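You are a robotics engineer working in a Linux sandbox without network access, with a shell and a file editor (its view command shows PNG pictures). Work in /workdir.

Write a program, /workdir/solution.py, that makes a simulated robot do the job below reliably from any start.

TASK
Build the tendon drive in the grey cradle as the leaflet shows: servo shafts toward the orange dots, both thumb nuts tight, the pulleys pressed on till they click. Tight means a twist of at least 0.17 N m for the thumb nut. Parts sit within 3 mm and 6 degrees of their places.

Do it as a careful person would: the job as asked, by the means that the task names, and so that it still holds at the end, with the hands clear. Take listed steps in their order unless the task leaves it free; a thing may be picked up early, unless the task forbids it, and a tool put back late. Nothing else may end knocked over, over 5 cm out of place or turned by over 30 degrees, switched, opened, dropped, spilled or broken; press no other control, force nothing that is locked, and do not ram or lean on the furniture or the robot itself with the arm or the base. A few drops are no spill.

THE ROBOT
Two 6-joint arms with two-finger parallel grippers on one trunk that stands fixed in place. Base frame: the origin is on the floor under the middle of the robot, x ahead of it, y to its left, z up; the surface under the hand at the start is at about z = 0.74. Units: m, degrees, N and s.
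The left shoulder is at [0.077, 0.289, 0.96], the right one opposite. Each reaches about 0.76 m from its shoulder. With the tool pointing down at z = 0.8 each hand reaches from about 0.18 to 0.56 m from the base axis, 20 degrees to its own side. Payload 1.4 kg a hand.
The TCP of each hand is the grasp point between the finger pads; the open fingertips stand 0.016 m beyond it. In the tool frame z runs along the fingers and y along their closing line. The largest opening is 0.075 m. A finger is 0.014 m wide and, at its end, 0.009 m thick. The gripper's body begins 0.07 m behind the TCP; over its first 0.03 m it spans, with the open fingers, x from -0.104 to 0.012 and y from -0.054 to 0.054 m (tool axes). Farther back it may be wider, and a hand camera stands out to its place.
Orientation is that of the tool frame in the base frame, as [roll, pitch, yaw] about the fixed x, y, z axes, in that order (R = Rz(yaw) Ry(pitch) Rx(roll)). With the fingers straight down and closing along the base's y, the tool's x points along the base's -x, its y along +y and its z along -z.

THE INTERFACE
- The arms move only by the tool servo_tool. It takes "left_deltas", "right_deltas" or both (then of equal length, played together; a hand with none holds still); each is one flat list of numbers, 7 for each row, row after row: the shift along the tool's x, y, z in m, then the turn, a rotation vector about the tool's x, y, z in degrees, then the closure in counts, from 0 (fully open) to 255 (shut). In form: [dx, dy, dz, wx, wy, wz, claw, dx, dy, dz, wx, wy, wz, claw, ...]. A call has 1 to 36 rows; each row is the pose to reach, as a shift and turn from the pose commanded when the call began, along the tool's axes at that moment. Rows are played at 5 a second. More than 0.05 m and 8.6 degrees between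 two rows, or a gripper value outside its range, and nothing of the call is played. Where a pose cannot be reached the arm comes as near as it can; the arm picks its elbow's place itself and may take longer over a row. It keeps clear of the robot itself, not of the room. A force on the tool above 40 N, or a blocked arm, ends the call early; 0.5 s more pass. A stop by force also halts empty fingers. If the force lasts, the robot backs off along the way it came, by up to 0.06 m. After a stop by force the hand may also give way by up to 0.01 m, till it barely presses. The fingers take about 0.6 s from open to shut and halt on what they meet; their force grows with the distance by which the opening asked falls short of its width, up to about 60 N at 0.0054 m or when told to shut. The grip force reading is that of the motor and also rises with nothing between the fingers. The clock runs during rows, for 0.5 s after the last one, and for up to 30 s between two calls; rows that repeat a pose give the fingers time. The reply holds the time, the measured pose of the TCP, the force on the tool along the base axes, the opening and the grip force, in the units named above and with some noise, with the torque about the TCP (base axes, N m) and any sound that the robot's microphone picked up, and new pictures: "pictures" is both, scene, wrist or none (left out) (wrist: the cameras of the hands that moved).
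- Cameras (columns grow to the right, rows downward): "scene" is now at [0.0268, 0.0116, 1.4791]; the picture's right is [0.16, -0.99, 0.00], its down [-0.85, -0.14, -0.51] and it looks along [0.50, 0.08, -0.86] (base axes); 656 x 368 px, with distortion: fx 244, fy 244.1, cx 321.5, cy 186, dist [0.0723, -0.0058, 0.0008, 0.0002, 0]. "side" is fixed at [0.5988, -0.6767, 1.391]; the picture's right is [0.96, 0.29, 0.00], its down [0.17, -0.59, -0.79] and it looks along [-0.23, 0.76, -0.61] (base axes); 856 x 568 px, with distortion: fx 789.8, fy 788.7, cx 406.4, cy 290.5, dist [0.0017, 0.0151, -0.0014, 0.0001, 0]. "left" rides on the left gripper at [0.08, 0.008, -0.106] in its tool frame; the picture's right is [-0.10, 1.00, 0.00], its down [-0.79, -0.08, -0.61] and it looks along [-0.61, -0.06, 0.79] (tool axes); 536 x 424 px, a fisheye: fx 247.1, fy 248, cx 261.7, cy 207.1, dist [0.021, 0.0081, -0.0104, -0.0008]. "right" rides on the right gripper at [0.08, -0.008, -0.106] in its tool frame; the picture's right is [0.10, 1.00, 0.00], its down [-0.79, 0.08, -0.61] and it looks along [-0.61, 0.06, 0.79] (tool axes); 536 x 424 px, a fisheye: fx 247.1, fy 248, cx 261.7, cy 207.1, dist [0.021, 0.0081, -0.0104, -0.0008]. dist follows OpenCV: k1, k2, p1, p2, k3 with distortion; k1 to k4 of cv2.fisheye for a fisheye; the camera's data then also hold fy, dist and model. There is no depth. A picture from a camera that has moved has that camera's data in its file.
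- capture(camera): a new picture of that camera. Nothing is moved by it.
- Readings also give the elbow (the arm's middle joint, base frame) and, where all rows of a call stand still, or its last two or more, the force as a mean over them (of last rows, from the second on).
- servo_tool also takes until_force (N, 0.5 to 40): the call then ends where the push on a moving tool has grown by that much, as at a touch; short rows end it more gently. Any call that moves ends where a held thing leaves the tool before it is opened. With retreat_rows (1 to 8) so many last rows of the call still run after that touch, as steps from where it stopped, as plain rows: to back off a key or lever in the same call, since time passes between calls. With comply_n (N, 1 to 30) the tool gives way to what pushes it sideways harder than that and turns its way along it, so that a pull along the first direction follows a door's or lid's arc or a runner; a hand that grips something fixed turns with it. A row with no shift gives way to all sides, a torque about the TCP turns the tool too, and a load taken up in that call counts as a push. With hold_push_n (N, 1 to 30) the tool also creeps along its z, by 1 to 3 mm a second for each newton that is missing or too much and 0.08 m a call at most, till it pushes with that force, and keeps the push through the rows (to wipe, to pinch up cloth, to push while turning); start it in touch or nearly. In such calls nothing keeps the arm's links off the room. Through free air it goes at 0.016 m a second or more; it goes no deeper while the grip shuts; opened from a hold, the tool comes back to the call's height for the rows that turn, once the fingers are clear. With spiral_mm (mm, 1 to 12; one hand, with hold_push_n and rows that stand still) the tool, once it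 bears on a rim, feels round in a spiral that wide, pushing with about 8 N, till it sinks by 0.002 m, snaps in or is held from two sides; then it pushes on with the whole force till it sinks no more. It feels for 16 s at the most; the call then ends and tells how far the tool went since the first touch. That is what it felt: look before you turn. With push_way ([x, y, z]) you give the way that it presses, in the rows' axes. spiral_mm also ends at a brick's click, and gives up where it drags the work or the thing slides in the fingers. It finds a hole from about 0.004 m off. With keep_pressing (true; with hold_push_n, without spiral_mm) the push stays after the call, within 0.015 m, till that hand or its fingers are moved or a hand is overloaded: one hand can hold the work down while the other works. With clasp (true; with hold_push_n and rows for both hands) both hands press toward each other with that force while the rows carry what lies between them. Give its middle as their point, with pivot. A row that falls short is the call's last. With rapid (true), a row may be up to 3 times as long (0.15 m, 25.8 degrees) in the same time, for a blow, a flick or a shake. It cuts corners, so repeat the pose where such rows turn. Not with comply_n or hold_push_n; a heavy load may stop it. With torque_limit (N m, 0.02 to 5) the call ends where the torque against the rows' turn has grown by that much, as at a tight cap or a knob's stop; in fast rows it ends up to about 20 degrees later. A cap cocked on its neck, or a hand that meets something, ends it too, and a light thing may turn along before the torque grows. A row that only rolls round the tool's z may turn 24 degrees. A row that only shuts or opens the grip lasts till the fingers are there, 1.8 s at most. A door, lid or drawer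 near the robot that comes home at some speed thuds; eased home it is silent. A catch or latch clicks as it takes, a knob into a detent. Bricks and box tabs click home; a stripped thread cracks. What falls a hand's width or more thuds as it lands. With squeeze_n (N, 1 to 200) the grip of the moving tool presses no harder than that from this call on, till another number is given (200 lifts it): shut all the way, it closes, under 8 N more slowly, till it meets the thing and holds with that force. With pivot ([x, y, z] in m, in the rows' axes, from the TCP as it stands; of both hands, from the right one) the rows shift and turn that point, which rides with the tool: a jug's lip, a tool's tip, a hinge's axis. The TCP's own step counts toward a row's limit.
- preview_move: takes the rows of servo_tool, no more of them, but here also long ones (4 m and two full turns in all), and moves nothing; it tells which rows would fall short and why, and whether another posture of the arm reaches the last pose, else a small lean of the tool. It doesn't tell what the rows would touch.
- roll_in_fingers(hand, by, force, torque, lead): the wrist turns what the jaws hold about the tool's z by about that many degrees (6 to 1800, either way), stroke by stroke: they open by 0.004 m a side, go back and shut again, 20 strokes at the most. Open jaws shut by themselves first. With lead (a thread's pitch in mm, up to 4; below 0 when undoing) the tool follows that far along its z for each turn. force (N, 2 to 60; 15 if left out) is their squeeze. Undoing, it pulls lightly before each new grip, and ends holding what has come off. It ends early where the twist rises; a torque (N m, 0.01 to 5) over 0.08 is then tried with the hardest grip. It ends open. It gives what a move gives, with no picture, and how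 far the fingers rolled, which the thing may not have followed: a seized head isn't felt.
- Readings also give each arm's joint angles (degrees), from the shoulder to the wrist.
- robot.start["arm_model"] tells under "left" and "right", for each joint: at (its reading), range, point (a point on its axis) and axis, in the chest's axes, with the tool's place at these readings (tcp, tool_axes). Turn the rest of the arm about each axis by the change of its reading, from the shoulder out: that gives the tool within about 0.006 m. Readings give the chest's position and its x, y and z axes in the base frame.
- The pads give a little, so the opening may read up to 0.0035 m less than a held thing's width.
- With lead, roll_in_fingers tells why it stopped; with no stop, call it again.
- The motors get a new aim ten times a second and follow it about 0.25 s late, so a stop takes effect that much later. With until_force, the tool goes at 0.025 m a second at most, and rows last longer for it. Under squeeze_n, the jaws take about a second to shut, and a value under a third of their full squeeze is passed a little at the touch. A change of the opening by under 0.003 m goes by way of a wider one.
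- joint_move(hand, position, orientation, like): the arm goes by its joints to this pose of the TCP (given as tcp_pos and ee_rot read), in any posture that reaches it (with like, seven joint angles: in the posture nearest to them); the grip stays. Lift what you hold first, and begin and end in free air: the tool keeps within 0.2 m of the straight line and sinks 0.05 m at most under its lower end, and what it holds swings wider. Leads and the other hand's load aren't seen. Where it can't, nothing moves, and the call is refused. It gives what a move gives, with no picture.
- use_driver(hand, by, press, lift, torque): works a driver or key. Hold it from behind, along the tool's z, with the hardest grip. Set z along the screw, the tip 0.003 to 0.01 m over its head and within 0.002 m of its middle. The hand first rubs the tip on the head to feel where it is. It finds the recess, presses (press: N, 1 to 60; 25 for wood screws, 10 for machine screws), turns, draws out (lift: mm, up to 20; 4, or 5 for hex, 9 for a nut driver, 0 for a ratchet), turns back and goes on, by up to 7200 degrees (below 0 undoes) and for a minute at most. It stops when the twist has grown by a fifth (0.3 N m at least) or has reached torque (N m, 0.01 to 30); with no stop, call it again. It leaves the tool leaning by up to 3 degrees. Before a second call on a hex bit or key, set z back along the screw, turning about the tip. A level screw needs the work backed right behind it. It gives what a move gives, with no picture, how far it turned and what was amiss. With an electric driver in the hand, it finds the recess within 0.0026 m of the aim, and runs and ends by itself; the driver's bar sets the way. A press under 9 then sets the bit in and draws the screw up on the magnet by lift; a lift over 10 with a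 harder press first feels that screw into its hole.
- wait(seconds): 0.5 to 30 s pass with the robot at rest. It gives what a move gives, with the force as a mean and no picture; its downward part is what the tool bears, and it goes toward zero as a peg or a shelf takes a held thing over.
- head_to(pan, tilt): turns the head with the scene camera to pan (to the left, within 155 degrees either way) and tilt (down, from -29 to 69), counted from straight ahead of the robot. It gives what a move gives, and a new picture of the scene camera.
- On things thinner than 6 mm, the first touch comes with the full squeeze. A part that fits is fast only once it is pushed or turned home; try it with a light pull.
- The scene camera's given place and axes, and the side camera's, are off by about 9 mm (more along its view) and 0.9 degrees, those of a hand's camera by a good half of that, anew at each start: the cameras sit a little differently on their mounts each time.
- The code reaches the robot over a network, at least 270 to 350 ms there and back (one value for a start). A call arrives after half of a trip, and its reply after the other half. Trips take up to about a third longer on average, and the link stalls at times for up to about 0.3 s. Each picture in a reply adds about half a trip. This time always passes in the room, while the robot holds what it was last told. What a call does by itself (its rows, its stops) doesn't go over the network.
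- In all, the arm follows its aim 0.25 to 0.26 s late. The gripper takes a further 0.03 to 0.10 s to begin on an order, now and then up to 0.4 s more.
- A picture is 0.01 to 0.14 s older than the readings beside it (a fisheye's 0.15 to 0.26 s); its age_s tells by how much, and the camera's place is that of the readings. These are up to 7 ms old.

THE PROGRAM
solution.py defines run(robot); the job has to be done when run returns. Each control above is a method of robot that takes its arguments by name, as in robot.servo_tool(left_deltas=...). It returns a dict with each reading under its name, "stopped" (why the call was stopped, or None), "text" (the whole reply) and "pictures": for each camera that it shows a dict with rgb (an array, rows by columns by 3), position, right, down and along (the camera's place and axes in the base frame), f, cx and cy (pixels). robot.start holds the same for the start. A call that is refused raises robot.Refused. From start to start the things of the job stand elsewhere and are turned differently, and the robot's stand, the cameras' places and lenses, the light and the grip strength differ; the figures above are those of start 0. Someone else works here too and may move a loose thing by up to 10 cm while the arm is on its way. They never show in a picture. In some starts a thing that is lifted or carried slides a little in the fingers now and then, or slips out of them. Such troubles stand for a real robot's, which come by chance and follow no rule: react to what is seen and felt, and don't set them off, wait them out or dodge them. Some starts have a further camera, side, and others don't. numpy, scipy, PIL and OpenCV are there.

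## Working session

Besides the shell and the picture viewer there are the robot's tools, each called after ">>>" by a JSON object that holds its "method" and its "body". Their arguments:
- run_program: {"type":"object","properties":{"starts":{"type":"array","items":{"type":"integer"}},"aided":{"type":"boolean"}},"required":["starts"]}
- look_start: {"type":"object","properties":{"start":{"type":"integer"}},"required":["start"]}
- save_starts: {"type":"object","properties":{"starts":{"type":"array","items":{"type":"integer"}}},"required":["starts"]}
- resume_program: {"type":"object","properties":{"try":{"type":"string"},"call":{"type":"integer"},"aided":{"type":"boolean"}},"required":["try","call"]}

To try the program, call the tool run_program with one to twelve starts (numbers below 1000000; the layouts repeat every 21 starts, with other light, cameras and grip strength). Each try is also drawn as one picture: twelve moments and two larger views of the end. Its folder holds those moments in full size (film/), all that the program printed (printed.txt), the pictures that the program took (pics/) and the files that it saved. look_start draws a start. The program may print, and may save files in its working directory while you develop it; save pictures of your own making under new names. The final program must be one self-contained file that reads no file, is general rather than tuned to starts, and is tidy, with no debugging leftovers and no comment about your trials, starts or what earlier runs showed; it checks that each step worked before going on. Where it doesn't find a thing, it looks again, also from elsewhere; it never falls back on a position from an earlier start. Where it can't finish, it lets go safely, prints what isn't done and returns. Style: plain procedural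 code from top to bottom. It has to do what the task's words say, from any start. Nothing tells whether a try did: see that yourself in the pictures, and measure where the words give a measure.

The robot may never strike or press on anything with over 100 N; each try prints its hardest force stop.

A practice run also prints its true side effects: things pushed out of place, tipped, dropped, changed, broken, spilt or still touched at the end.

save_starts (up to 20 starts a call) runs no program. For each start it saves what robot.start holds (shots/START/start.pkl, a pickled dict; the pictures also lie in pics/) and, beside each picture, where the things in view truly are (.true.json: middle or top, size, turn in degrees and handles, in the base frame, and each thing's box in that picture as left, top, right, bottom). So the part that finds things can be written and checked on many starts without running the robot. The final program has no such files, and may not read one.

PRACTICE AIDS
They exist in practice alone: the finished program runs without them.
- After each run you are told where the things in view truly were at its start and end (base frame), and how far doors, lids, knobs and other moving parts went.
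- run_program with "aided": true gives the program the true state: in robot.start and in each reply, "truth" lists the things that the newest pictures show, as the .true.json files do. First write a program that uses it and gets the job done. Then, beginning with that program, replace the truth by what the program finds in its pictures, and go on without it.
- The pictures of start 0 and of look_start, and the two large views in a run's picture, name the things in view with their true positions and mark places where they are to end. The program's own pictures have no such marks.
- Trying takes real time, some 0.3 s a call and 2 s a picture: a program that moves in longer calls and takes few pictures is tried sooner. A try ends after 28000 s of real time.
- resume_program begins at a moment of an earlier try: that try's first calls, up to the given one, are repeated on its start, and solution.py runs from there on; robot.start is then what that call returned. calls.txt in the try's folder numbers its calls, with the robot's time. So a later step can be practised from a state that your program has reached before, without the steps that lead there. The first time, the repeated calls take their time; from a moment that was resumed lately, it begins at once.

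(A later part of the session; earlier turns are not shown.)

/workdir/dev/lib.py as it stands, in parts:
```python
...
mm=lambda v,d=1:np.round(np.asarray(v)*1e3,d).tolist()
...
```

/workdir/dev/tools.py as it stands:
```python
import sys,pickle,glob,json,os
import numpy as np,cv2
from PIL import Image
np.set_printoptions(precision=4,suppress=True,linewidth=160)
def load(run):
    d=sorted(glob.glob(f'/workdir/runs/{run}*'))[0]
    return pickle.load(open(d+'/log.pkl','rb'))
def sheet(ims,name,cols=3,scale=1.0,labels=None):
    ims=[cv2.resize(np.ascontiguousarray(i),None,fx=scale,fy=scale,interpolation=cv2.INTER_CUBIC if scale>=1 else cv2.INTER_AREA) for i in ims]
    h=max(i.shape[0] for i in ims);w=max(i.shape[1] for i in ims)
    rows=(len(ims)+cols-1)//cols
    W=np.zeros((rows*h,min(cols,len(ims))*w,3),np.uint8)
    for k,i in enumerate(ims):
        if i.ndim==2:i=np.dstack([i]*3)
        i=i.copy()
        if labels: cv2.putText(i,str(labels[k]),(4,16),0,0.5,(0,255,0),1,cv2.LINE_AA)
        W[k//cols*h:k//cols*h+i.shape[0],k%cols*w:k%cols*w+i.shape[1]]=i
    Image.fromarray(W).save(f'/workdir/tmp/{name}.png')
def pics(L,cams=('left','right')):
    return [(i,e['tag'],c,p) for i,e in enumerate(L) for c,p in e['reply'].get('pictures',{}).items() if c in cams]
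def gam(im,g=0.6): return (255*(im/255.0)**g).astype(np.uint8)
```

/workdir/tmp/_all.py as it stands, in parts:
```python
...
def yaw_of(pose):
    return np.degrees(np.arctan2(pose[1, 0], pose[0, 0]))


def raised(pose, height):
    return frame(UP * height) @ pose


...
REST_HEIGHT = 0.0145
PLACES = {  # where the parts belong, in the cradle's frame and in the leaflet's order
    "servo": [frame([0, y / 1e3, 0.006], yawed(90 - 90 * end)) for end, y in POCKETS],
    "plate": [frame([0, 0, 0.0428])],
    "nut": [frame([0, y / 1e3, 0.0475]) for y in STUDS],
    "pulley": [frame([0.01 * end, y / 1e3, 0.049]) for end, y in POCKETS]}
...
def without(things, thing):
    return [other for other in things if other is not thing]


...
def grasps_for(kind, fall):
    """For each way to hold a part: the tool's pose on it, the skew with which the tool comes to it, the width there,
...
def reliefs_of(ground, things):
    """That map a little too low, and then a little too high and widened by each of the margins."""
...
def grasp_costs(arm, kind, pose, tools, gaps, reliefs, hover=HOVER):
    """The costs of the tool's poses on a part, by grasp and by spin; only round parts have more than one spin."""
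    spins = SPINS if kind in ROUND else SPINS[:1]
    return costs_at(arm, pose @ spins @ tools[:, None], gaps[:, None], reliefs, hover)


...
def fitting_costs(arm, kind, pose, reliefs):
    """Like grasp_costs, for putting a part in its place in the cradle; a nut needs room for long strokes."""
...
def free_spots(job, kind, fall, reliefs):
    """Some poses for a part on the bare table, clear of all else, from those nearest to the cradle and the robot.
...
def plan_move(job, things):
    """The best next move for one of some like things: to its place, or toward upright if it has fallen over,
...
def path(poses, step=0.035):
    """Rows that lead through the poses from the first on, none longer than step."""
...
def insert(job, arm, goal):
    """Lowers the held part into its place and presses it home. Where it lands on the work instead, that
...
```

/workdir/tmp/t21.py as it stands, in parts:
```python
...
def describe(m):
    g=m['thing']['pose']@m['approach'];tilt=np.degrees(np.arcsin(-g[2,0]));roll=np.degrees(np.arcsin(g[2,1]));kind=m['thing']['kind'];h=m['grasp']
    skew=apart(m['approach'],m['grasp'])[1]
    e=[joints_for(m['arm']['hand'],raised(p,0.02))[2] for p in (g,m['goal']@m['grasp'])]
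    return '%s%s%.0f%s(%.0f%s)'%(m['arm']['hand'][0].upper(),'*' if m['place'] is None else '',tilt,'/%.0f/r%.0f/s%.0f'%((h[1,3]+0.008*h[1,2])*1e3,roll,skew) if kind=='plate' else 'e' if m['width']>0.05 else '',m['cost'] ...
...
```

```bash
cd /workdir; cat dev/src/7_handling.py dev/src/8_run.py; cat dev/devtail.py; cat dev/build.py
```

```text
# ---------------------------------------------------------------- taking and putting parts

CARRYING_GRIP = 32
IN_FINGERS = (0.7, 0.3, 2.0, 0.5, 1.5, 0.5)
AFTER_TOUCH = (2.0, 0.5, 0.2, 0.5, 1.5, 0.5)
SLID = (100, 0, 0, 0, 300, 0)  # how these spreads grow with a slide
SLIDE = {"servo": 0.017, "plate": 0.009, "nut": 0.009, "pulley": 0.009}  # how far a part can slide and still be held


def inspect(job, move):
    """Measures the part of a move and its neighbours with a hand's camera. Gives the part."""
    thing, kind = move["thing"], move["thing"]["kind"]
    if thing.get("perched"):
        return thing
    job["loose"] = without(job["loose"], thing)
    view = look_at(job, middle_of(thing), move["arm"], thing["pose"] @ move["approach"])
    found = identify(view, thing, job["built"] + job["loose"], job["drops"].get(kind)) if view else dict(thing, share=0.0)
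    note("  inspect", round(found["share"], 2), mm(middle_of(found) - middle_of(thing)), round(apart(found["pose"], thing["pose"])[1]), found["fall"])  # dev
    view and show("inspect", view, [found], job["built"])  # dev
    relief = relief_of(job["ground"], job["built"] + job["loose"])
    dropped = kind in job["drops"] and apart(job["drops"][kind], thing["pose"])[0] < 0.2
    if found.get("perched") or dropped and soundness(found, relief) < 0.65:
        found = max([found] + rummage(job, kind, middle_of(thing)), key=lambda each: soundness(each, relief) + 0.1 * (each is not found))
    if found.get("perched") and found["share"] > 0.45:
        job["loose"].append(found)
        return found
    if found["share"] < SURE:
        job["in vain"][kind].append(middle_of(thing))
        raise Setback(f"the {kind} is not where it was")
    for other in job["loose"]:
        if other["kind"] == "rest" and kind == "plate" and not other.get("bare"):
            other["pose"] = raised(found["pose"], -REST_HEIGHT)
        elif other["kind"] != "rest" and apart(other["pose"], found["pose"])[0] < 0.13:
            seen = locate(view, other, job["built"] + job["loose"] + [found], 0.012, 10, ON_TABLE_NEARBY)
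            other.update(dict(seen, pose=raised(seen["pose"], (other["pose"] - seen["pose"])[2, 3])) if seen["share"] > 0.7 else {})
    job["loose"].append(dict(found, measured=True))
    return job["loose"][-1]


def measure_load(job, arm, view):
    """Fits the held part in a picture. Till it has touched the work, it may have slid in the fingers."""
    tool, load = tool_of(arm), arm["load"]
    about = frame(carry(tool, PADS), yawed(yaw_of(tool[:, 1:]) - 90))
    slides = [0, *[ENTRY["pulley"]] * (load["kind"] == "pulley")] if load["touched"] else [0, -0.004, *np.arange(0.004, SLIDE[load["kind"]], 0.004)]
    spreads = np.add(AFTER_TOUCH if load["touched"] else IN_FINGERS, np.outer(np.abs(slides), SLID))
    spreads[:, 4] *= 0.25 if load["kind"] in ROUND else 1
    fits = [fit([view], thing_at(load["kind"], raised(tool @ load["taken"], -slide)), job["built"] + job["loose"], about, spread, (4, 3, 2, 2))
            for slide, spread in zip(slides, spreads)]
    seen = fits[np.argmax([each["share"] - 10 * abs(slide) for each, slide in zip(fits, slides)])]
    change = inv(about) @ seen["pose"] @ inv(tool @ load["taken"]) @ about  # dev
    note("    load", [round(each["share"], 2) for each in fits], mm(change[:3, 3]), np.round(np.degrees(rotvec(change)), 1), "gap", mm(gap_of(arm)), truth_miss(arm, seen))  # dev
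    show("load", view, [seen], job["built"])  # dev
    if seen["share"] > 0.3:
        load["pose"] = inv(tool) @ seen["pose"]


def clearance_at(arm, pose):
    """How high over the table the gripper is at a pose."""
    return gripper_at(pose, gap_of(arm))[:, 2].min() - TABLE


def touch_table(arm, pose):
    """Sets the open fingertips lightly on the table under a pose, and trims the arm's readings by that. Gives the change."""
    on_table = raised(pose, -clearance_at(arm, pose))
    steer(arm, on_table, 0.005)
    go(arm, bearing(arm, on_table, 3.5), 0.004)
    change = -clearance_at(arm, tool_of(arm))
    note("    table", mm(-change), arm["reply"][arm["hand"] + "_wrist_force"])  # dev
    if change < -0.0105:
        raise Setback("the hand stopped short of the table")
    arm["trim"] = raised(arm["trim"], change)
    go(arm, raised(tool_of(arm), 0.005))
    return change


def grips(arm, move):
    """Whether the fingers stand as far apart as the part of a move is wide."""
    return -0.0045 < gap_of(arm) - move["width"] < 0.0015


def within_reach(arm, pose, leeway):
    """The pose, drawn toward the shoulder by up to a leeway if the elbow would be too straight."""
    way = (shoulder_of(arm["hand"]) - pose[:3, 3]) * [1, 1, 0]
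    for step in np.arange(0, leeway, 0.0005):
        nearer = frame(step * way / np.linalg.norm(way)) @ pose
        if joints_for(arm["hand"], nearer)[2] > 25 and np.isfinite(strain_at(arm, nearer)):
            return nearer
    raise Setback("the part is out of this grasp's reach")


def take(arm, move, pose):
    """Grips the part that lies at a pose and lifts it."""
    target = pose @ move["approach"]
    settle(arm, within_reach(arm, target, 0.005), 0.0012)
    grip(arm, CARRYING_GRIP)
    note("  gripped", mm(gap_of(arm)), mm(move["width"]), arm["reply"][arm["hand"] + "_grip_force"], mm((tool_of(arm) - target)[:3, 3]))  # dev
    if not grips(arm, move):
        raise Setback(f"the fingers missed the {move['thing']['kind']}")
    taken = frame((inv(tool_of(arm)) @ target)[:3, 3] * [1, 0, 1]) @ inv(move["grasp"])
    arm["load"] = dict(thing_at(move["thing"]["kind"], taken), taken=taken, touched=False, opening=move["gap"], origin=move["origin"])
    arm["clicked"] = False
    rise(arm, HOVER)


def fetch(job, move):
    """Comes down on the part of a move, sighting it from above and from between the fingers, and takes it up."""
    arm, thing, approach = move["arm"], move["thing"], move["approach"]
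    job["loose"] = without(job["loose"], thing)
    others, height_spread = job["built"] + job["loose"], 2.5
    make_way(job, arm)
    arm["opening"] = move["gap"]
    travel(arm, raised(thing["pose"] @ approach, HOVER))
    above = look(arm)
    thing = locate(above, thing, others, 0.015, 0)
    note("  sight", round(thing["share"], 2), mm((thing["pose"] - move["thing"]["pose"])[:3, 3]), truth_miss(arm, thing))  # dev
    show("above", above, [thing], others)  # dev
    if thing["share"] < 0.4:
        raise Setback(f"the {thing['kind']} is not where it was")
    arm["failed"].append(thing["pose"] @ approach)
    target = within_reach(arm, thing["pose"] @ approach, 0.015)
    settle(arm, raised(target, 0.02), 0.002)
    heights = gripper_at(target, move["gap"])[:, 2] - TABLE
    if heights.min() < 0.005 and GRIPPER[heights.argmin(), 2] > 0 and not thing.get("perched"):
        above["pose"], height_spread = raised(above["pose"], touch_table(arm, target)), 0.3
        thing = locate(above, thing, others, 0.008, 0)
    else:
        steer(arm, raised(target, 0.003), 0.008)
    close, about, spread = look(arm), frame(middle_of(thing)), (3, 3, height_spread, 0.01, 0.01, 3)
    alone = fit([close], thing, others, about, spread, (8, 5, 3, 2, 2))  # dev
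    if len(edges_of(close, thing, others)[0]) > 20 and fit([close], thing, others, about, spread, (8, 5, 3, 2, 2))["share"] < 0.12:
        show("close", close, [alone], others)  # dev
        raise Setback(f"the {thing['kind']} is not where it was")
    before = thing  # dev
    thing = fit([above, close], thing, others, about, spread, (8, 5, 3, 2, 2))
    note("  sight", round(alone["share"], 2), round(thing["share"], 2), mm((alone["pose"] - before["pose"])[:3, 3]), mm((thing["pose"] - before["pose"])[:3, 3]), truth_miss(arm, thing))  # dev
    show("close", close, [thing], others)  # dev
    for rest in loose_of(job, "rest") if thing["kind"] == "plate" else ():
        rest["bare"] = True
    move["origin"] = thing["pose"] @ approach @ inv(move["grasp"])
    take(arm, move, thing["pose"])
    arm["failed"].pop()


def draw_nearer(job, plate):
    """Hooks the fingers behind one rail of the rest, and draws it a little toward the arm with the plate on it."""
    rest = frame([*plate["pose"][:2, 3], TABLE], yawed((yaw_of(plate["pose"]) + 90) % 180 - 90))
    hooks = rest @ [grasp_at(heading, tilt, (0.046, y), 0.006) for y in (-0.062, 0.062) for heading in range(-20, 21, 10) for tilt in (45, 50)]
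    reliefs, way = reliefs_of(job["ground"], job["built"] + [thing for thing in job["loose"] if thing["kind"] in SMALL]), -rest[:3, 0]
    costs = np.array([costs_at(arm, hooks, 0.003, reliefs) + costs_at(arm, frame(0.056 * way) @ hooks, 0.003, reliefs) for arm in job["arms"]])
    if np.isinf(costs.min()):
        raise Setback("the plate is out of the hands' reach")
    arm, hook = job["arms"][costs.min(1).argmin()], hooks[costs.min(0).argmin()]
    note("  hook", np.round(costs.min(1), 1), mm(hook[:3, 3]), np.round(joints_for(arm["hand"], hook)))  # dev
    make_way(job, arm)
    arm["opening"] = 0.003
    travel(arm, raised(hook, HOVER))
    seen = locate(look(arm), plate, job["built"] + job["loose"], 0.008, 0)
    note("  sight", round(seen["share"], 2), mm((seen["pose"] - plate["pose"])[:3, 3]), truth_miss(arm, seen))  # dev
    if seen["share"] < 0.4:
        raise Setback("the plate is not where it was")
    steer(arm, seen["pose"] @ inv(plate["pose"]) @ hook, 0.01)
    job["drawn"] = True
    for _ in range(4):
        if apart(tool_of(arm), aim_of(arm))[0] < 0.012:
            go(arm, frame(0.014 * way) @ aim_of(arm), 0.004)
            note("    drawn", mm((tool_of(arm) - aim_of(arm))[:3, 3]), arm["reply"][arm["hand"] + "_wrist_force"])  # dev
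            show("drawn", look(arm), [], [])  # dev
            note([(t["name"], t["centre"], t["yaw"], t["tilt"]) for t in arm["reply"].get("truth", []) if "plate" in t["name"]])  # dev
    go(arm, frame(-0.004 * way) @ tool_of(arm))
    rise(arm, HOVER)


def holding_at(arm, pose):
    """The tool's pose that has the held part at a pose."""
    return pose @ inv(arm["load"]["pose"])


def let_go(arm, opening):
    """Takes the strain off the arm, opens the fingers and lifts them clear."""
    if arm["load"]:
        go(arm, tool_of(arm))
    arm["load"] = None
    open_to(arm, opening)
    rise(arm, 0.04)


def set_down(job, arm, goal):
    """Lowers the held part over a pose till it or the fingers touch, and lets it go."""
    kind, opening = arm["load"]["kind"], arm["load"]["opening"]
    travel(arm, raised(holding_at(arm, goal), HOVER))
    measure_load(job, arm, look(arm))
    low = raised(holding_at(arm, goal), max(0, -clearance_at(arm, holding_at(arm, goal))))
    steer(arm, raised(low, 0.008))
    steer(arm, low, 0.005)
    go(arm, bearing(arm, low, 3.5), 0.004)
    note("  set down", mm((load_of(arm)["pose"] - goal)[:3, 3]))  # dev
    let_go(arm, opening)
    if goal[2, 2] > 0.9:
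        job["loose"].append(dict(thing_at(kind, frame(goal[:3, 3], yawed(yaw_of(goal)))), measured=True))
    else:
        job["drops"][kind] = goal
    show("down", look(arm), job["loose"][-1:], [])  # dev


# ---------------------------------------------------------------- fitting parts in the cradle

ENTRY = {"servo": 0.018, "plate": 0.0165, "nut": 0.0117, "pulley": 0.006}  # how high over its place a part first meets the work
HOME = {"servo": 0.009, "plate": 0.0045, "nut": 0.009}  # under what height it is home; a pulley must click
PRESS = {"servo": 4, "plate": 5, "nut": 3, "pulley": 16}
HARD_PRESS = 26  # for a pulley that has sunk on its shaft but not clicked
PROBES = ((0, 0), (0, 0), (0, 0), (2, 0), (-2, 0), (0, 1.5), (0, -1.5), (4, 0), (-4, 0), (0, 0), (2, 0), (-2, 0))  # mm along and across the view
TIGHT = 0.29  # the twist to which the nuts are turned, over that of a free one, in N m


def miss_of(arm, goal):
    """How far the held part lies from a goal."""
    return (load_of(arm)["pose"] - goal)[:3, 3]


def report(arm, goal, tag):  # dev
    note("   ", tag, mm((load_of(arm)["pose"] - goal)[:3, 3]), np.round(np.degrees(rotvec(inv(goal) @ load_of(arm)["pose"])), 1), "F", arm["reply"][arm["hand"] + "_wrist_force"], "click" * arm["clicked"])  # dev


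def insert(job, arm, goal):
    """Lowers the held part into its place and presses it home. Where it lands on the work instead, that
    tells how low it sits in the fingers, and the camera tells how to aim better."""
    load, lead = arm["load"], np.zeros(3)
    kind, entry = load["kind"], ENTRY[load["kind"]]
    measure_load(job, arm, look_at_work(job, arm))
    steer(arm, holding_at(arm, raised(goal, entry + 0.008)))
    measure_load(job, arm, look_at_work(job, arm))
    for count, probe in enumerate(PROBES):
        aim = frame(lead + yawed(yaw_of(tool_of(arm)[:, 1:]) - 90) @ [*probe, 0] / 1e3) @ goal
        settle(arm, holding_at(arm, raised(aim, entry + 0.004)))
        report(arm, goal, "lined")  # dev
        steer(arm, holding_at(arm, raised(aim, entry - 0.003)), 0.003)
        go(arm, bearing(arm, holding_at(arm, raised(aim, entry)), 3), 0.004)
        report(arm, goal, "landed")  # dev
        if miss_of(arm, goal)[2] < entry - 0.003 or kind == "pulley":
            go(arm, bearing(arm, holding_at(arm, raised(aim, 0)), PRESS[kind]), 0.005)
            report(arm, goal, "pressed")  # dev
            if kind != "pulley" and miss_of(arm, goal)[2] < HOME[kind] and np.linalg.norm(miss_of(arm, aim)[:2]) < 0.005:
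                return
            if kind == "pulley" and not arm["clicked"] and (miss_of(arm, goal)[2] < -0.001 or count % 3 == 2):
                go(arm, bearing(arm, holding_at(arm, raised(aim, 0)), HARD_PRESS), 0.005)
                report(arm, goal, "hard")  # dev
            if not arm["clicked"]:
                go(arm, bearing(arm, holding_at(arm, raised(aim, entry)), 2), 0.008)
            if arm["clicked"] and kind == "pulley":
                return
        load["taken"] = load["pose"] = inv(tool_of(arm)) @ raised(load_of(arm)["pose"], entry - miss_of(arm, goal)[2])
        load["touched"] = True
        measure_load(job, arm, look_at_work(job, arm))
        report(arm, goal, "stuck")  # dev
        if kind == "pulley" and (arm["clicked"] or miss_of(arm, goal)[2] < entry / 2 and np.linalg.norm(miss_of(arm, goal)[:2]) < 0.004):
            return
        lead = np.clip(-0.5 * miss_of(arm, aim), -0.0012, 0.0012) * [1, 1, 0]
        go(arm, raised(tool_of(arm), 0.009), 0.008)
    raise Setback(f"the {kind} does not go in")


def turn_gently(arm, begin, axis, degrees, limit):
    """Turns the held nut clockwise in small steps, till the twist stays over a limit or the grip slips. Gives the twists."""
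    twists, gap = [], gap_of(arm)
    for angle in range(5, degrees + 1, 5):
        if play(arm, [spun(begin, axis, -angle)] * 3) or gap_of(arm) < gap - 0.0012:
            break
        twists.append(arm["reply"][arm["hand"] + "_torque"][2])
        if len(twists) > 2 and np.median(twists[-3:]) > limit:
            break
    note("    twists", twists, mm(gap), mm(gap_of(arm)), mm(carry(tool_of(arm), PADS) - axis), true_yaw(arm, axis) if limit < 9 else "")  # dev
    return twists


def start_nut(arm, goal):
    """Starts the held nut on its thread, and notes the twist of a nut that runs free."""
    twists = turn_gently(arm, bearing(arm, holding_at(arm, raised(goal, 0.0057)), 2), goal[:3, 3], 35, np.inf)
    arm["free twist"], arm["load"] = np.median(twists or arm["free twist"]), None


def screw_down(arm, move):
    """Runs the nut down its stud stroke by stroke with a light grip, and tightens it with a hard one."""
    axis, stroke, low = move["goal"][:3, 3], min(round(STROKE_COST / move["ease"]), 210), move["goal"] @ move["grasp"]
    high, angles = raised(low, 0.003), np.linspace(0, -stroke, int(stroke / 22) + 2)
    seated, twists, free = False, [], arm["free twist"]
    for _ in range(4000 // stroke + 10):
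        open_to(arm, move["width"] + 0.01)
        turned = (yaw_of(high[:, 1:]) - yaw_of(tool_of(arm)[:, 1:]) + 20) % 360 - 21
        play(arm, [spun(high, axis, angle) for angle in angles[angles > -turned][::-1]], rapid=True)
        settle(arm, low) if seated else steer(arm, high)
        grip(arm, 200 if seated else 25)
        if not grips(arm, move):
            raise Setback("the fingers missed the nut on its stud")
        if seated:
            twists += turn_gently(arm, aim_of(arm), axis, min(stroke, 60), free + TIGHT)
            if np.median(twists[-3:]) > free + TIGHT or len(twists) > 40 and np.median(twists[-9:]) > free + 0.8 * TIGHT:
                return
            seated = np.mean(twists[-6:]) > free + 0.08
        else:
            seated, twists = play(arm, [spun(high, axis, angle) for angle in angles[1:]], rapid=True, torque_limit=0.15), [0.0] * 2
            note("    stroke", stroke, round(turned), seated, arm["reply"][arm["hand"] + "_torque"][2], mm(gap_of(arm)), mm(carry(tool_of(arm), PADS) - axis))  # dev
    raise Setback("the nut does not come tight")


def seen_in_cradle(job, move):
    """Looks from above for the part of a move at its place, or else over it. Gives it as seen, and whether it sits."""
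    arm, kind, goal = move["arm"], move["thing"]["kind"], move["goal"]
    view, others = look_at_work(job, arm), job["built"] + job["loose"]
    fits = [fit([view], thing_at(kind, raised(goal, share * ENTRY[kind])), others, goal, (3, 3, 3, 2, 2, 3), (6, 4, 3, 2)) for share in (0, 0.5, 1)]
    sits = fits[0]["share"] > 0.35 and apart(fits[0]["pose"], goal)[0] < 0.003
    note("  check", [round(seen["share"], 2) for seen in fits], mm((fits[0]["pose"] - goal)[:3, 3]), np.round(np.degrees(rotvec(inv(goal) @ fits[0]["pose"])), 1), truth_miss(arm, thing_at(kind, goal)))  # dev
    show("check", view, fits[:1], job["built"])  # dev
    return fits[0] if sits else max(fits, key=lambda seen: seen["share"]), sits and (kind != "pulley" or arm["clicked"])


def install(job, move):
    """Fits the part of a move in its place, lets it go and looks whether it sits."""
    arm, kind, goal = move["arm"], move["thing"]["kind"], move["goal"]
    if arm["load"]:
        arm["trim"] = np.eye(4)
        travel(arm, raised(holding_at(arm, goal), ENTRY[kind] + 0.025))
    job["begun"] = move
    if arm["load"]:
        insert(job, arm, goal)
    if kind == "nut":
        if arm["load"]:
            start_nut(arm, goal)
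        screw_down(arm, move)
    let_go(arm, move["width"] + LOOSE)
    if not seen_in_cradle(job, move)[1]:
        raise Setback(f"the {kind} does not sit in its place")
    job["built"].append(dict(thing_at(kind, goal), place=move["place"]))
    job["begun"] = None


def go_on_with(job, move):
    """Looks again at a place where a fitting went wrong. A part that lies there is taken up and fitted anew,
    unless it is a nut on its stud or a pulley that has clicked home."""
    arm, kind, goal = move["arm"], move["thing"]["kind"], move["goal"]
    make_way(job, arm)
    arm["opening"], arm["trim"], job["begun"] = move["width"] + LOOSE, np.eye(4), None
    travel(arm, raised(goal @ move["grasp"], 0.04))
    seen, sits = seen_in_cradle(job, move)
    if seen["share"] < 0.3:
        raise Setback(f"the {kind} is no longer at its place")
    pose = frame(seen["pose"][:3, 3], goal[:3, :3])
    steer(arm, raised(pose @ move["grasp"], 0.003), 0.015)
    if not (kind == "pulley" and sits or kind == "nut" and np.linalg.norm((pose - goal)[:2, 3]) < 0.003):
        take(arm, dict(move, approach=move["grasp"]), pose)
    install(job, move)


# ---------------------------------------------------------------- the job

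def move_next(job, kind):
    """Takes one part of a kind to its place, or a step toward it."""
    if job["begun"]:
        go_on_with(job, job["begun"])
        return
    things = seek(job, kind)
    move = plan_move(job, [thing for thing in things if any(thing["fall"])][:1] or things)
    for _ in range(2):
        tell(move)  # dev
        arm = move["arm"]
        move = plan_move(job, [inspect(job, move)])
        if move["arm"] is arm:
            break
    tell(move)  # dev
    thing = move["thing"]
    if move["cost"] > LAST_RESORT and kind == "plate" and not job["drawn"] and kind not in job["drops"]:
        draw_nearer(job, thing)
        return
    if np.isinf(move["cost"]) and kind in SMALL:  # at the end of the reach it is seen at a slant, and may be nearer than it seems
        thing["pose"] = frame((shoulder_of(arm["hand"]) - thing["pose"][:3, 3]) * [0.02, 0.02, 0]) @ thing["pose"]
        move = plan_move(job, [thing])
        tell(move)  # dev
    if np.isinf(move["cost"]):
        raise Setback(f"the {kind} is out of the hands' reach")
    fetch(job, move)
    checkpoint(job, move, "held")  # dev
    if move["place"] is None:
        set_down(job, move["arm"], move["goal"])
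    else:
        install(job, move)


def recover(job, arm):
    """Frees a hand after a setback. A part that it still holds goes back to where it came from."""
    load = arm["load"]
    if load and gap_of(arm) > 0.01:
        job["begun"] = None
        rise(arm, 0.03)
        set_down(job, arm, load["origin"])
    else:
        if load:
            job["drops"][load["kind"]], job["in vain"][load["kind"]] = load_of(arm)["pose"], []
        arm["load"] = None
        let_go(arm, max(0.035, gap_of(arm) + 0.01) if gap_of(arm) < 0.06 else 0.075)
        show("setback", look(arm), [], [])  # dev


def attempt(job, step, *arguments):
    """Does a step; after a setback, frees the hands. Tells whether the step worked."""
    try:
        step(job, *arguments)
        return True
    except (Setback, job["robot"].Refused) as setback:
        print(setback)
        note("SETBACK", setback)  # dev
    for _, arm in itertools.product(range(3), job["arms"]):
        try:
            if not arm["parked"]:
                recover(job, arm)
                park(arm)
        except (Setback, job["robot"].Refused) as setback:
            print(setback)
            note("SETBACK", setback)  # dev
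    return False


def run(robot):
    job = {"robot": robot, "arms": [new_arm(robot, hand) for hand in SIDE], "built": [], "loose": [],
           "ground": np.zeros(GRID.shape[:2], np.float32), "drops": {}, "drawn": False, "begun": None, "in vain": {kind: [] for kind in PLACES}}
    if attempt(job, calibrate) or attempt(job, calibrate):
        build(job)
    undone = [f"{len(missing(job, kind))} x {kind}" for kind in PLACES if missing(job, kind)]
    print("Not done: " + ", ".join(undone) if undone else "The tendon drive is built.")


def build(job):
    """Fits the parts in the leaflet's order; it stops at a kind of part that fails time after time."""
    for kind in PLACES:
        worked = []
        while missing(job, kind) and len(worked) < 30 and worked[-7:] != [False] * 7:
            checkpoint(job, None, kind)  # dev
            worked.append(attempt(job, move_next, kind))
        if missing(job, kind):
            break
    attempt(job, make_way)
    checkpoint(job, None, "end")  # dev


# ================================================================ development only
import pickle, time, traceback
DEV = {"calls": 0, "shown": 0, "time": 0.0, "log": [], "notes": open("notes.txt", "w")}
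np.set_printoptions(suppress=True, linewidth=200, legacy="1.25")


def mm(value, digits=1):
    return np.round(np.asarray(value) * 1e3, digits)


def note(*words):
    print("%d %.0fs" % (DEV["calls"], DEV["time"]), *words, file=DEV["notes"], flush=True)


def sound(arm):
    return [line for line in arm["reply"]["text"].split("\n") if not any(line.startswith(key) for key in ("time_s", "left_", "right_", "chest", "head"))]


CP = {0:(.436,0),1:(.486,.05),2:(.436,0),3:(.486,0),4:(.486,.05),5:(.436,0),6:(.385,.15),7:(.436,0),8:(.536,0),9:(.486,.05),10:(.436,.15),11:(.486,.15),12:(.486,0),13:(.385,.05),14:(.486,0),15:(.436,.05),16:(.486,0),17:(.436,.10),18:(.385,.10),19:(.385,.05),20:(.436,.10)}
TRUE_NAMES = {"servo": ("servo", 0.025), "plate": ("clamp plate", 0.0025), "nut": ("thumb nut", 0.0065), "pulley": ("tendon pulley", 0.007)}


def truth_miss(arm, thing):
    truth, job = arm["reply"].get("truth"), DEV.get("job")
    if not truth or not job:
        return ""
    cradle = job["built"][0]["pose"]
    if "CP" not in DEV:
        DEV["CP"] = min(CP.values(), key=lambda p: np.linalg.norm(cradle[:2, 3] - p))
    name, height = TRUE_NAMES[thing["kind"]]
    mine = carry(frame([*DEV["CP"], 0.74]) @ inv(cradle) @ thing["pose"], [0, 0, height])
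    near = [t for t in truth if t["name"] == name]
    if not near:
        return "no truth"
    t = min(near, key=lambda t: np.linalg.norm(mine - t["centre"]))
    return "ERR %s true %s tilt %s" % (mm(mine - t["centre"]), mm(np.subtract(t["centre"], [*DEV["CP"], 0.74 + height]), 1), t["tilt"])


def true_yaw(arm, axis, new=True):
    if "truth" not in arm["robot"].start:
        return 0
    if new:
        look(arm)
    return ([round(t["yaw"]) for t in arm["reply"].get("truth", []) if t["name"] == "thumb nut" and abs(t["centre"][1] - axis[1]) < 0.03 and t["centre"][2] > 0.78] + [None])[0]


def tell(move):
    g = move["thing"]["pose"] @ move["approach"]
    more = "/%.0f/r%.0f/s%.0f" % (carry(move["grasp"], PADS)[1] * 1e3, np.degrees(np.arcsin(g[2, 1])), apart(move["grasp"], move["approach"])[1]) if move["thing"]["kind"] == "plate" else "e" * bool(move["width"] > 0.05)
    note("MOVE", move["thing"]["kind"] + (str(move["thing"]["fall"]).replace(" ", "") if any(move["thing"]["fall"]) else ""), mm(move["thing"]["pose"][:2, 3], 0), round(yaw_of(move["thing"]["pose"])), move["arm"]["hand"], "tilt", "%.0f%s" % (np.degrees(np.arcsin(-g[2, 0])), more),
         "width", mm(move["width"]), "->", move["place"], mm(move["goal"][:2, 3], 0), round(yaw_of(move["goal"])), "cost", round(move["cost"], 1))


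def show(tag, view, things, others=()):
    scale = 2
    image = cv2.resize((255 * (np.clip(view["rgb"] * 0.85, 0, 255) / 255) ** 0.7).astype(np.uint8), None, fx=scale, fy=scale, interpolation=cv2.INTER_CUBIC)
    for thing in things:
        own, _, _, weight = edges_of(view, thing, list(things) + list(others), 3.0)
        for (u, v), w in zip((project(view, carry(thing["pose"], own)) + 0.5) * scale - 0.5, weight):
            cv2.circle(image, (int(u * 16), int(v * 16)), 10, (0, 255, 0) if w > 0.9 else (0, 160, 255), -1, cv2.LINE_AA, 4)
    name = "v%03d_%s" % (DEV["calls"], tag)
    cv2.imwrite(name + ".jpg", image[..., ::-1], [cv2.IMWRITE_JPEG_QUALITY, 88])
    slim = {key: value for key, value in view.items() if key in ("pose", "lens", "gap")}
    DEV["log"].append({"show": name, "view": slim, "picture": DEV["picture"], "things": pickle.loads(pickle.dumps(list(things))), "others": pickle.loads(pickle.dumps(list(others))),
                       "arms": {arm["hand"]: pickle.loads(pickle.dumps({key: arm[key] for key in ("mount", "offsets", "trim", "load")})) for arm in DEV.get("arms", ())}})


def checkpoint(job, move, tag):
    note("CHECKPOINT", tag)
    DEV["job"] = job
    robot = job["robot"]
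    for holder in (job, *job["arms"]):
        holder["robot"] = None
    for arm in job["arms"]:
        arm["reply"] = dict(arm["reply"], pictures={})
    pickle.dump((job, move), open("state%03d.pkl" % DEV["calls"], "wb"))
    for holder in (job, *job["arms"]):
        holder["robot"] = robot


def restore(robot, name):
    job, move = pickle.loads(name) if isinstance(name, bytes) else pickle.load(open(name, "rb"))
    for holder in (job, *job["arms"]):
        holder["robot"] = robot
    DEV["arms"], DEV["job"] = job["arms"], job
    return job, move


class Logged:
    def __init__(self, robot):
        self.robot, self.start, self.Refused = robot, robot.start, robot.Refused

    def __getattr__(self, name):
        def call(**words):
            reply = getattr(self.robot, name)(**words)
            DEV["calls"] += 1
            DEV["time"] = reply.get("time_s", DEV["time"])
            for camera, picture in reply.get("pictures", {}).items():
                DEV["picture"] = dict(picture, rgb=cv2.imencode(".png", picture["rgb"])[1])
            DEV["log"].append({"call": DEV["calls"], "name": name, "words": words, "reply": dict(reply, pictures={})})
            return reply
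        return call


real_run, real_new_arm = run, new_arm


def new_arm(robot, hand):
    arm = real_new_arm(robot, hand)
    DEV.setdefault("arms", []).append(arm)
    return arm


def run(robot):
    began = time.time()
    try:
        real_run(Logged(robot))
    except Exception:
        note(traceback.format_exc())
        print(traceback.format_exc().splitlines()[-1][:150])
    finally:
        pickle.dump(DEV["log"], open("log.pkl", "wb"))
        print("calls", DEV["calls"], "sim", DEV["time"], "real", round(time.time() - began), "cpu", round(time.process_time()))
import sys,glob,re
src=''.join(open(f).read() for f in sorted(glob.glob('/workdir/dev/src/*.py')))
if len(sys.argv)>1 and sys.argv[1]=='final':
    src=''.join(l for l in src.splitlines(True) if not l.rstrip().endswith('# dev'))
    src=re.sub(r'\n{4,}','\n\n\n',src)
else:
    for extra in sys.argv[1:]: src+='\n\n'+open(extra).read()
    src+=open('/workdir/dev/devtail.py').read()
open('/workdir/solution.py','w').write(src)
compile(src,'solution.py','exec')
```

```bash
cd /workdir; cat tmp/t61.py; echo ------; cat tmp/t63.py; echo -----; cat dev/x11.py; cat dev/lib.py; ls runs | tail -30
```

```text
import sys;sys.path.insert(0,'/workdir/dev');sys.path.insert(0,'/workdir/tmp')
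from lib import *
from t21 import describe
cs=pickle.load(open('/tmp/cases.pkl','rb'));ims=[];lab=[]
for r,n,k,job,(c,tilt),vs in cs:
    if k not in sys.argv[1:]: continue
    if k=='plate' and 'all' not in sys.argv and (4<min(tilt,180-tilt)<10 or n in (133,304,377)): continue
    vs=[dict(v,rgb=v['rgb'].astype(np.float32)) for v in vs];others=job['built']+job['loose'];t0=time.time()
    t=find_perched(vs,k,others,relief_of(job['ground'],others),job['drops'][k][:3,3]);t1=time.time()
    job['loose'].append(t);m=plan_move(job,[t])
    print(r,n,k,'tilt',tilt,'%.0fs'%(t1-t0),'%.2f %s t%.0f'%(t['share'],mm(middle_of(t)-c,0),np.degrees(np.arccos(t['pose'][2,2]))),t['fall'],t.get('perched'),describe(m),'%.0fs'%(time.time()-t1),flush=True)
------
import sys;sys.path.insert(0,'/workdir/dev');sys.path.insert(0,'/workdir/tmp')
from lib import *
from t21 import describe
for r,n,job,p in pickle.load(open('/tmp/found0.pkl','rb'))+pickle.load(open('/tmp/found1.pkl','rb')):
    if sys.argv[1:] and str(n) not in sys.argv[1:]: continue
    k=p['kind'];print('==',r,n,k,mm(p['pose'][:3,3],0),round(yaw_of(p['pose'])),np.round(p['pose'][2,:3],2), [(t['kind'][:2],mm(t['pose'][:2,3],0)) for t in job['loose'][:-1]+job['built'][:1] if apart(t['pose'],p['pose'])[0]<0.16])
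    g=grasps_for(k,p['fall']);rel=reliefs_of(job['ground'],job['built']+without(job['loose'],p))
    for arm in job['arms']:
        P=p['pose']@g['approach']
        st=(strain_at(arm,P)+strain_at(arm,raised(P,HOVER)))/2
        c=grasp_costs(arm,k,p['pose'],g['approach'],g['gap'],rel)[:,0]
        print(arm['hand'],len(c),np.isfinite(st).sum(),np.isfinite(c).sum(),(c<100).sum())
        if np.isfinite(c).any(): continue
        pts=np.array([gripper_at(a,b) for a,b in zip(P,g['gap'])]);h=pts[...,2]-TABLE;h=np.maximum(h-HEADROOM,np.minimum(h,0.001));pen=pixels_at(rel[0],cells_of(pts))-h
        for i in [i for i in np.argsort(pen.max(1)) if np.isfinite(st[i])][:3]:
            j=pen[i].argmax();print('  ',mm(carry(g['pose'][i],PADS)),'tilt',round(np.degrees(np.arcsin(-P[i][2,0]))),'roll',round(np.degrees(np.arcsin(P[i][2,1]))),'strain',st[i].round(1),'pen',mm(pen[i].max()),GRIPPER[j].round(),mm(pts[i,j]))
-----
real_install = install
FORCED = {"count": 0}


def install(job, move):
    """Lets the part go over the cradle instead, every other time."""
    arm, kind, goal = move["arm"], move["thing"]["kind"], move["goal"]
    if "kind" not in FORCED:
        FORCED["rng"] = np.random.default_rng(int(abs(job["robot"].start["left_tcp_pos"][0]) * 1e4) + DEV["calls"])
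        FORCED["kind"] = KIND_OF(job)
    if kind != FORCED["kind"] or not arm["load"] or FORCED.get("skip"):
        real_install(job, move)
        FORCED["skip"] = False
        if kind == FORCED["kind"] and not missing(job, kind):
            raise SystemExit
        return
    rng, cradle = FORCED["rng"], job["built"][0]["pose"]
    for _ in range(50):
        spot = carry(cradle, [rng.uniform(-0.045, 0.045), rng.uniform(-0.09, 0.09), 0])
        pose = holding_at(arm, spun(frame(spot, goal[:3, :3]), spot, rng.uniform(-25, 25)))
        pose = raised(pose, TRAVEL_HEIGHT - lowest_at(arm, pose))
        if strain_at(arm, pose) < 4:
            break
    travel(arm, pose)
    FORCED["count"] += 1
    FORCED["skip"] = kind != "plate" and FORCED["count"] % 2 == 0 or FORCED["count"] >= 5
    job["drops"][kind], job["in vain"][kind] = load_of(arm)["pose"], []
    arm["load"] = None
    open_to(arm, min(0.075, gap_of(arm) + 0.012))
    rise(arm, 0.03)
    note("FORCED", kind, mm(carry(inv(cradle), spot)[:2], 0))
    poses = viewpoints(job, arm, spot + 0.02 * UP, 0.12)
    for share in (0.5, 0.0, 1.0):
        arm["opening"] = 0.06
        travel(arm, poses[round(share * (len(poses) - 1))])
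        show("drop", look_at_work(job, arm), [], [])
        if share == 0.5:
            checkpoint(job, None, "drop")
            near = [t for t in arm["reply"].get("truth", []) if kind in t["name"] and "rest" not in t["name"]]
            note("TRUE", [(mm(np.subtract(t["centre"], [*DEV.get("CP", (0, 0)), 0.74]), 0).tolist(), t["yaw"], t["tilt"]) for t in near])
    raise Setback("forced drop")


def KIND_OF(job):
    cradle = job["built"][0]["pose"]
    rest = loose_of(job, "rest")[0]["pose"][:2, 3]
    table = {(0.610, 0.054): "plate", (0.584, -0.053): "plate", (0.576, -0.048): "servo", (0.619, 0.15): "servo", (0.548, 0.145): "plate", (0.501, 0.052): "servo",
             (0.575, 0.0): "nut", (0.621, -0.09): "servo", (0.502, -0.072): "plate", (0.59, 0.105): "nut", (0.625, 0.127): "servo", (0.542, 0.094): "pulley"}
    return table[min(table, key=lambda p: np.linalg.norm(rest - p))]


real_build = build


def build(job):
    try:
        for kind in PLACES:
            worked = []
            while missing(job, kind) and len(worked) < 30 and FORCED.get("fails", 0) < 2:
                checkpoint(job, None, kind)
                count = FORCED["count"]
                worked.append(attempt(job, move_next, kind))
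                FORCED["fails"] = 0 if worked[-1] or count != FORCED["count"] else FORCED.get("fails", 0) + 1
            if missing(job, kind):
                break
    except SystemExit:
        pass
from tools import *
import time
def source(upto=9):
    out=''
    for f in sorted(glob.glob('/workdir/dev/src/*.py')):
        if int(os.path.basename(f)[0])<=upto: out+=open(f).read()
    return out.replace('#SHAPES#',open('/workdir/dev/shapes_param.py').read()+'SHAPES={k:make_shapes(k,p) for k,p in PAR.items()}\n')
open('/workdir/tmp/_all.py','w').write(source())
exec(compile(source(),'/workdir/tmp/_all.py','exec'))
CP={0:(.436,0),1:(.486,.05),2:(.436,0),3:(.486,0),4:(.486,.05),5:(.436,0),6:(.385,.15),7:(.436,0),8:(.536,0),9:(.486,.05),10:(.436,.15),11:(.486,.15),12:(.486,0),13:(.385,.05),14:(.486,0),15:(.436,.05),16:(.486,0),17:(.436,.10),18:(.385,.10),19:(.385,.05),20:(.436,.10)}
NAMES={'servo':'servo','clamp plate':'plate','tendon pulley':'pulley','thumb nut':'nut','plate rest':'rest'}
def truth_things(s):
    seen={}
    for f in glob.glob(f'/workdir/shots/{s%21}/pics/*.true.json'):
        for t in json.load(open(f))['things']: seen[(t['name'],tuple(t['centre']))]=t
    out=[thing_at('cradle',frame([*CP[s%21],0.74]))]
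    for k in sorted(seen):
        t=seen[k]
        if t['name'] in NAMES:
            b=thing_at(NAMES[t['name']],frame([*t['centre'][:2],0.754 if t['name']=='clamp plate' else 0.74],yawed(t['yaw']+90)));b['true']=b['pose'].copy();out.append(b)
    return out
def overlay(view,things,others=(),scale=3,crop=None,g=0.7,pixels=2.5,at=None):
    im=cv2.resize(gam(np.clip(view['rgb'].astype(np.float32)*0.85,0,255),g),None,fx=scale,fy=scale,interpolation=cv2.INTER_CUBIC);allp=[]
    for b in things:
        own,n,mix,w=edges_of(view,b,list(things)+list(others),pixels)
        uv=project(view,carry(b['pose'],own));allp.append(uv)
        for (u,v),ww in zip((uv+0.5)*scale-0.5,w): cv2.circle(im,(int(u*16),int(v*16)),12,(0,255,0) if ww>0.9 else (0,160,255),-1,cv2.LINE_AA,4)
    if crop is not None:
        allp=np.vstack(allp);c=((allp.min(0)+allp.max(0))/2*scale).astype(int) if len(allp) else np.array([0,0])
        if at is not None: c=(project(view,np.asarray(at))*scale).astype(int)
        x=int(np.clip(c[0]-crop[0]//2,0,max(0,im.shape[1]-crop[0])));y=int(np.clip(c[1]-crop[1]//2,0,max(0,im.shape[0]-crop[1])))
        im=im[y:y+crop[1],x:x+crop[0]]
    return im
note=lambda *a:print(*a)
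show=lambda *a:None
mm=lambda v,d=1:np.round(np.asarray(v)*1e3,d).tolist()
import pickle
def shown(run):
    L=pickle.load(open(glob.glob(f'/workdir/runs/{run}/log.pkl')[0],'rb'));out={}
    for e in L:
        if 'show' in e: out[e['show'][1:]]=e
    return out
def view_from(e):
    p=dict(e['picture'],rgb=cv2.imdecode(e['picture']['rgb'],1));v=dict(view_of(p),**e['view'])
    if 'gap' in v:
        hand=min(e['arms'],key=lambda h:abs(e['arms'][h]['mount'][1,3]-0.008*(1 if p.get('hand','left')=='left' else -1))) if False else None
    return v
def calls(run):
    return {e['call']:e for e in pickle.load(open(glob.glob(f'/workdir/runs/{run}/log.pkl')[0],'rb')) if 'call' in e}
def hand_view(run,name):
    e=shown(run)[name];c=calls(run)[int(name[:3])];hand='left' if 'left_deltas' in c['words'] else 'right'
    v=view_from(e);hide_fingers(v,e['arms'][hand]['mount'],v['gap']);v['tool']=v['pose']@inv(e['arms'][hand]['mount']);return v,e,c
def true_in(e,c,start,cradle):
    """truth things of a reply in my frame"""
    T=cradle@inv(frame([*CP[start%21],0.74]));out=[]
    for t in c['reply'].get('truth',[]):
        if t['name'] in NAMES and t['name']!='plate rest':
            k=NAMES[t['name']];h={'nut':0.0064,'pulley':0.007,'servo':0.025,'plate':0.0025}[k]
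            z=t['centre'][2]-h
            if abs(z-0.74)<0.0012: z=0.74
            out.append(dict(thing_at(k,T@frame([*t['centre'][:2],z],yawed(t['yaw']+90))),tilt=t['tilt']))
    return out
030_start90
030_start91
030_start92
030_start95
030_start96
030_start98
031_start104
031_start105
031_start109
031_start110
031_start114
031_start115
031_start118
031_start120
031_start121
031_start124
031_start87
031_start95
032_start126
032_start129
032_start131
032_start133
032_start135
032_start136
032_start137
032_start139
032_start141
032_start142
032_start145
032_start146
```

```bash
cd /workdir; cat > tmp/t64.py <<'EOF'
import sys;sys.path.insert(0,'/workdir/dev');sys.path.insert(0,'/workdir/tmp')
from lib import *
from t21 import describe
for r,n,job,p in pickle.load(open('/tmp/found0.pkl','rb'))+pickle.load(open('/tmp/found1.pkl','rb')):
    if n!=330: continue
    k=p['kind'];print(r,n,k,mm(p['pose'][:3,3],0),round(yaw_of(p['pose'])),np.round(p['pose'][2,:3],2),p['fall'],[(t['kind'][:2],mm(t['pose'][:2,3],0)) for t in job['loose']+job['built'][:1]])
    g=grasps_for(k,p['fall']);rel=reliefs_of(job['ground'],job['built']+job['loose']);rel0=reliefs_of(job['ground'],job['built']+without(job['loose'],p))
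    spots=free_spots(job,k,p['fall'],rel);print(len(spots))
    goal=job['built'][0]['pose']@PLACES['plate'][0]
    for arm in job['arms']:
        pick=grasp_costs(arm,k,p['pose'],g['approach'],g['gap'],rel0)[:,0]
        fit_=fitting_costs(arm,k,goal,rel)[:,0]
        print(arm['hand'],'pick',np.isfinite(pick).sum(),'fit',np.isfinite(fit_).sum(),'both',np.isfinite(pick+fit_).sum())
        a=b=c=0
        for s in spots:
            pl=grasp_costs(arm,k,raised(s,REST_HEIGHT),g['pose'],g['gap'],rel)[:,0]
            pk=grasp_costs(arm,k,s,g['approach'],g['gap'],rel)[:,0]
            a+=np.isfinite(pl+pick).any();b+=np.isfinite(pk+fit_).any();c+=np.isfinite(pl+pick).any() and np.isfinite(pk+fit_).any()
        print('  spots placeable',a,'onward',b,'both',c)
    print(describe(plan_move(job,[p])))
EOF
python3 tmp/t64.py; cat tmp/t21.py
```

```text
032_start131 330 plate [450.0, 3.0, 796.0] 21 [-0.01 -0.    1.  ] (0, 0, 0) [('re', [587.0, -35.0]), ('pu', [628.0, -214.0]), ('pu', [532.0, -180.0]), ('pu', [352.0, 114.0]), ('nu', [393.0, -168.0]), ('nu', [364.0, -13.0]), ('pl', [450.0, 3.0]), ('cr', [445.0, 11.0])]
82
left pick 483 fit 0 both 0
  spots placeable 37 onward 0 both 0
right pick 747 fit 0 both 0
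  spots placeable 22 onward 0 both 0
L-20/-40/r-0/s0(inf a14 b14)
import sys;sys.path.insert(0,'/workdir/dev')
from lib import *
def fake_job(s):
    T=truth_things(s);cx,cy=CP[s]
    ground=np.zeros(GRID.shape[:2],np.float32);ground[GRID[...,1]>cy+0.42]=0.4;ground[GRID[...,0]<cx-0.155]=0.0001
    ground=np.maximum(ground,np.clip((GRID[...,0]-cx-0.275)*3.5,0,0.4)*(GRID[...,1]>cy-0.17)*(GRID[...,1]<cy+0.17)).astype(np.float32);ground[(GRID[...,1]<cy-0.42)]=0.05
    return dict(arms=[dict(hand=h,offsets=np.zeros(6),failed=[]) for h in SIDE],built=T[:1],loose=T[1:],ground=ground)
def describe(m):
    g=m['thing']['pose']@m['approach'];tilt=np.degrees(np.arcsin(-g[2,0]));roll=np.degrees(np.arcsin(g[2,1]));kind=m['thing']['kind'];h=m['grasp']
    skew=apart(m['approach'],m['grasp'])[1]
    e=[joints_for(m['arm']['hand'],raised(p,0.02))[2] for p in (g,m['goal']@m['grasp'])]
    return '%s%s%.0f%s(%.0f%s)'%(m['arm']['hand'][0].upper(),'*' if m['place'] is None else '',tilt,'/%.0f/r%.0f/s%.0f'%((h[1,3]+0.008*h[1,2])*1e3,roll,skew) if kind=='plate' else 'e' if m['width']>0.05 else '',m['cost'],''.join(' %s%.0f'%(n,x) for n,x in zip('ab',e) if x<40))
if __name__=='__main__':
  kinds=[a for a in sys.argv[1:] if not a.isdigit()] or list(PLACES)
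  for s in [int(a) for a in sys.argv[1:] if a.isdigit()] or range(21):
    job=fake_job(s);out=[];t0=time.time()
    for kind in PLACES:
        out.append('| '+kind[:2])
        if kind not in kinds:
            job['loose']=[t for t in job['loose'] if t['kind']!=kind];job['built']+=[dict(thing_at(kind,job['built'][0]['pose']@p),place=n) for n,p in enumerate(PLACES[kind])];continue
        while missing(job,kind) and any(t['kind']==kind for t in job['loose']) and len(out)<25:
            m=plan_move(job,[t for t in job['loose'] if t['kind']==kind])
            if np.isinf(m['cost']): out.append('FAIL');job['loose']=[t for t in job['loose'] if t['kind']!=kind];break
            out.append(describe(m))
            job['loose']=[t for t in job['loose'] if t is not m['thing']]
            if m['place'] is None: job['loose'].append(thing_at(kind,m['goal']))
            else: job['built'].append(dict(thing_at(kind,m['goal']),place=m['place']))
    print(s,' '.join(out),'%.0fs'%(time.time()-t0),flush=True)
```

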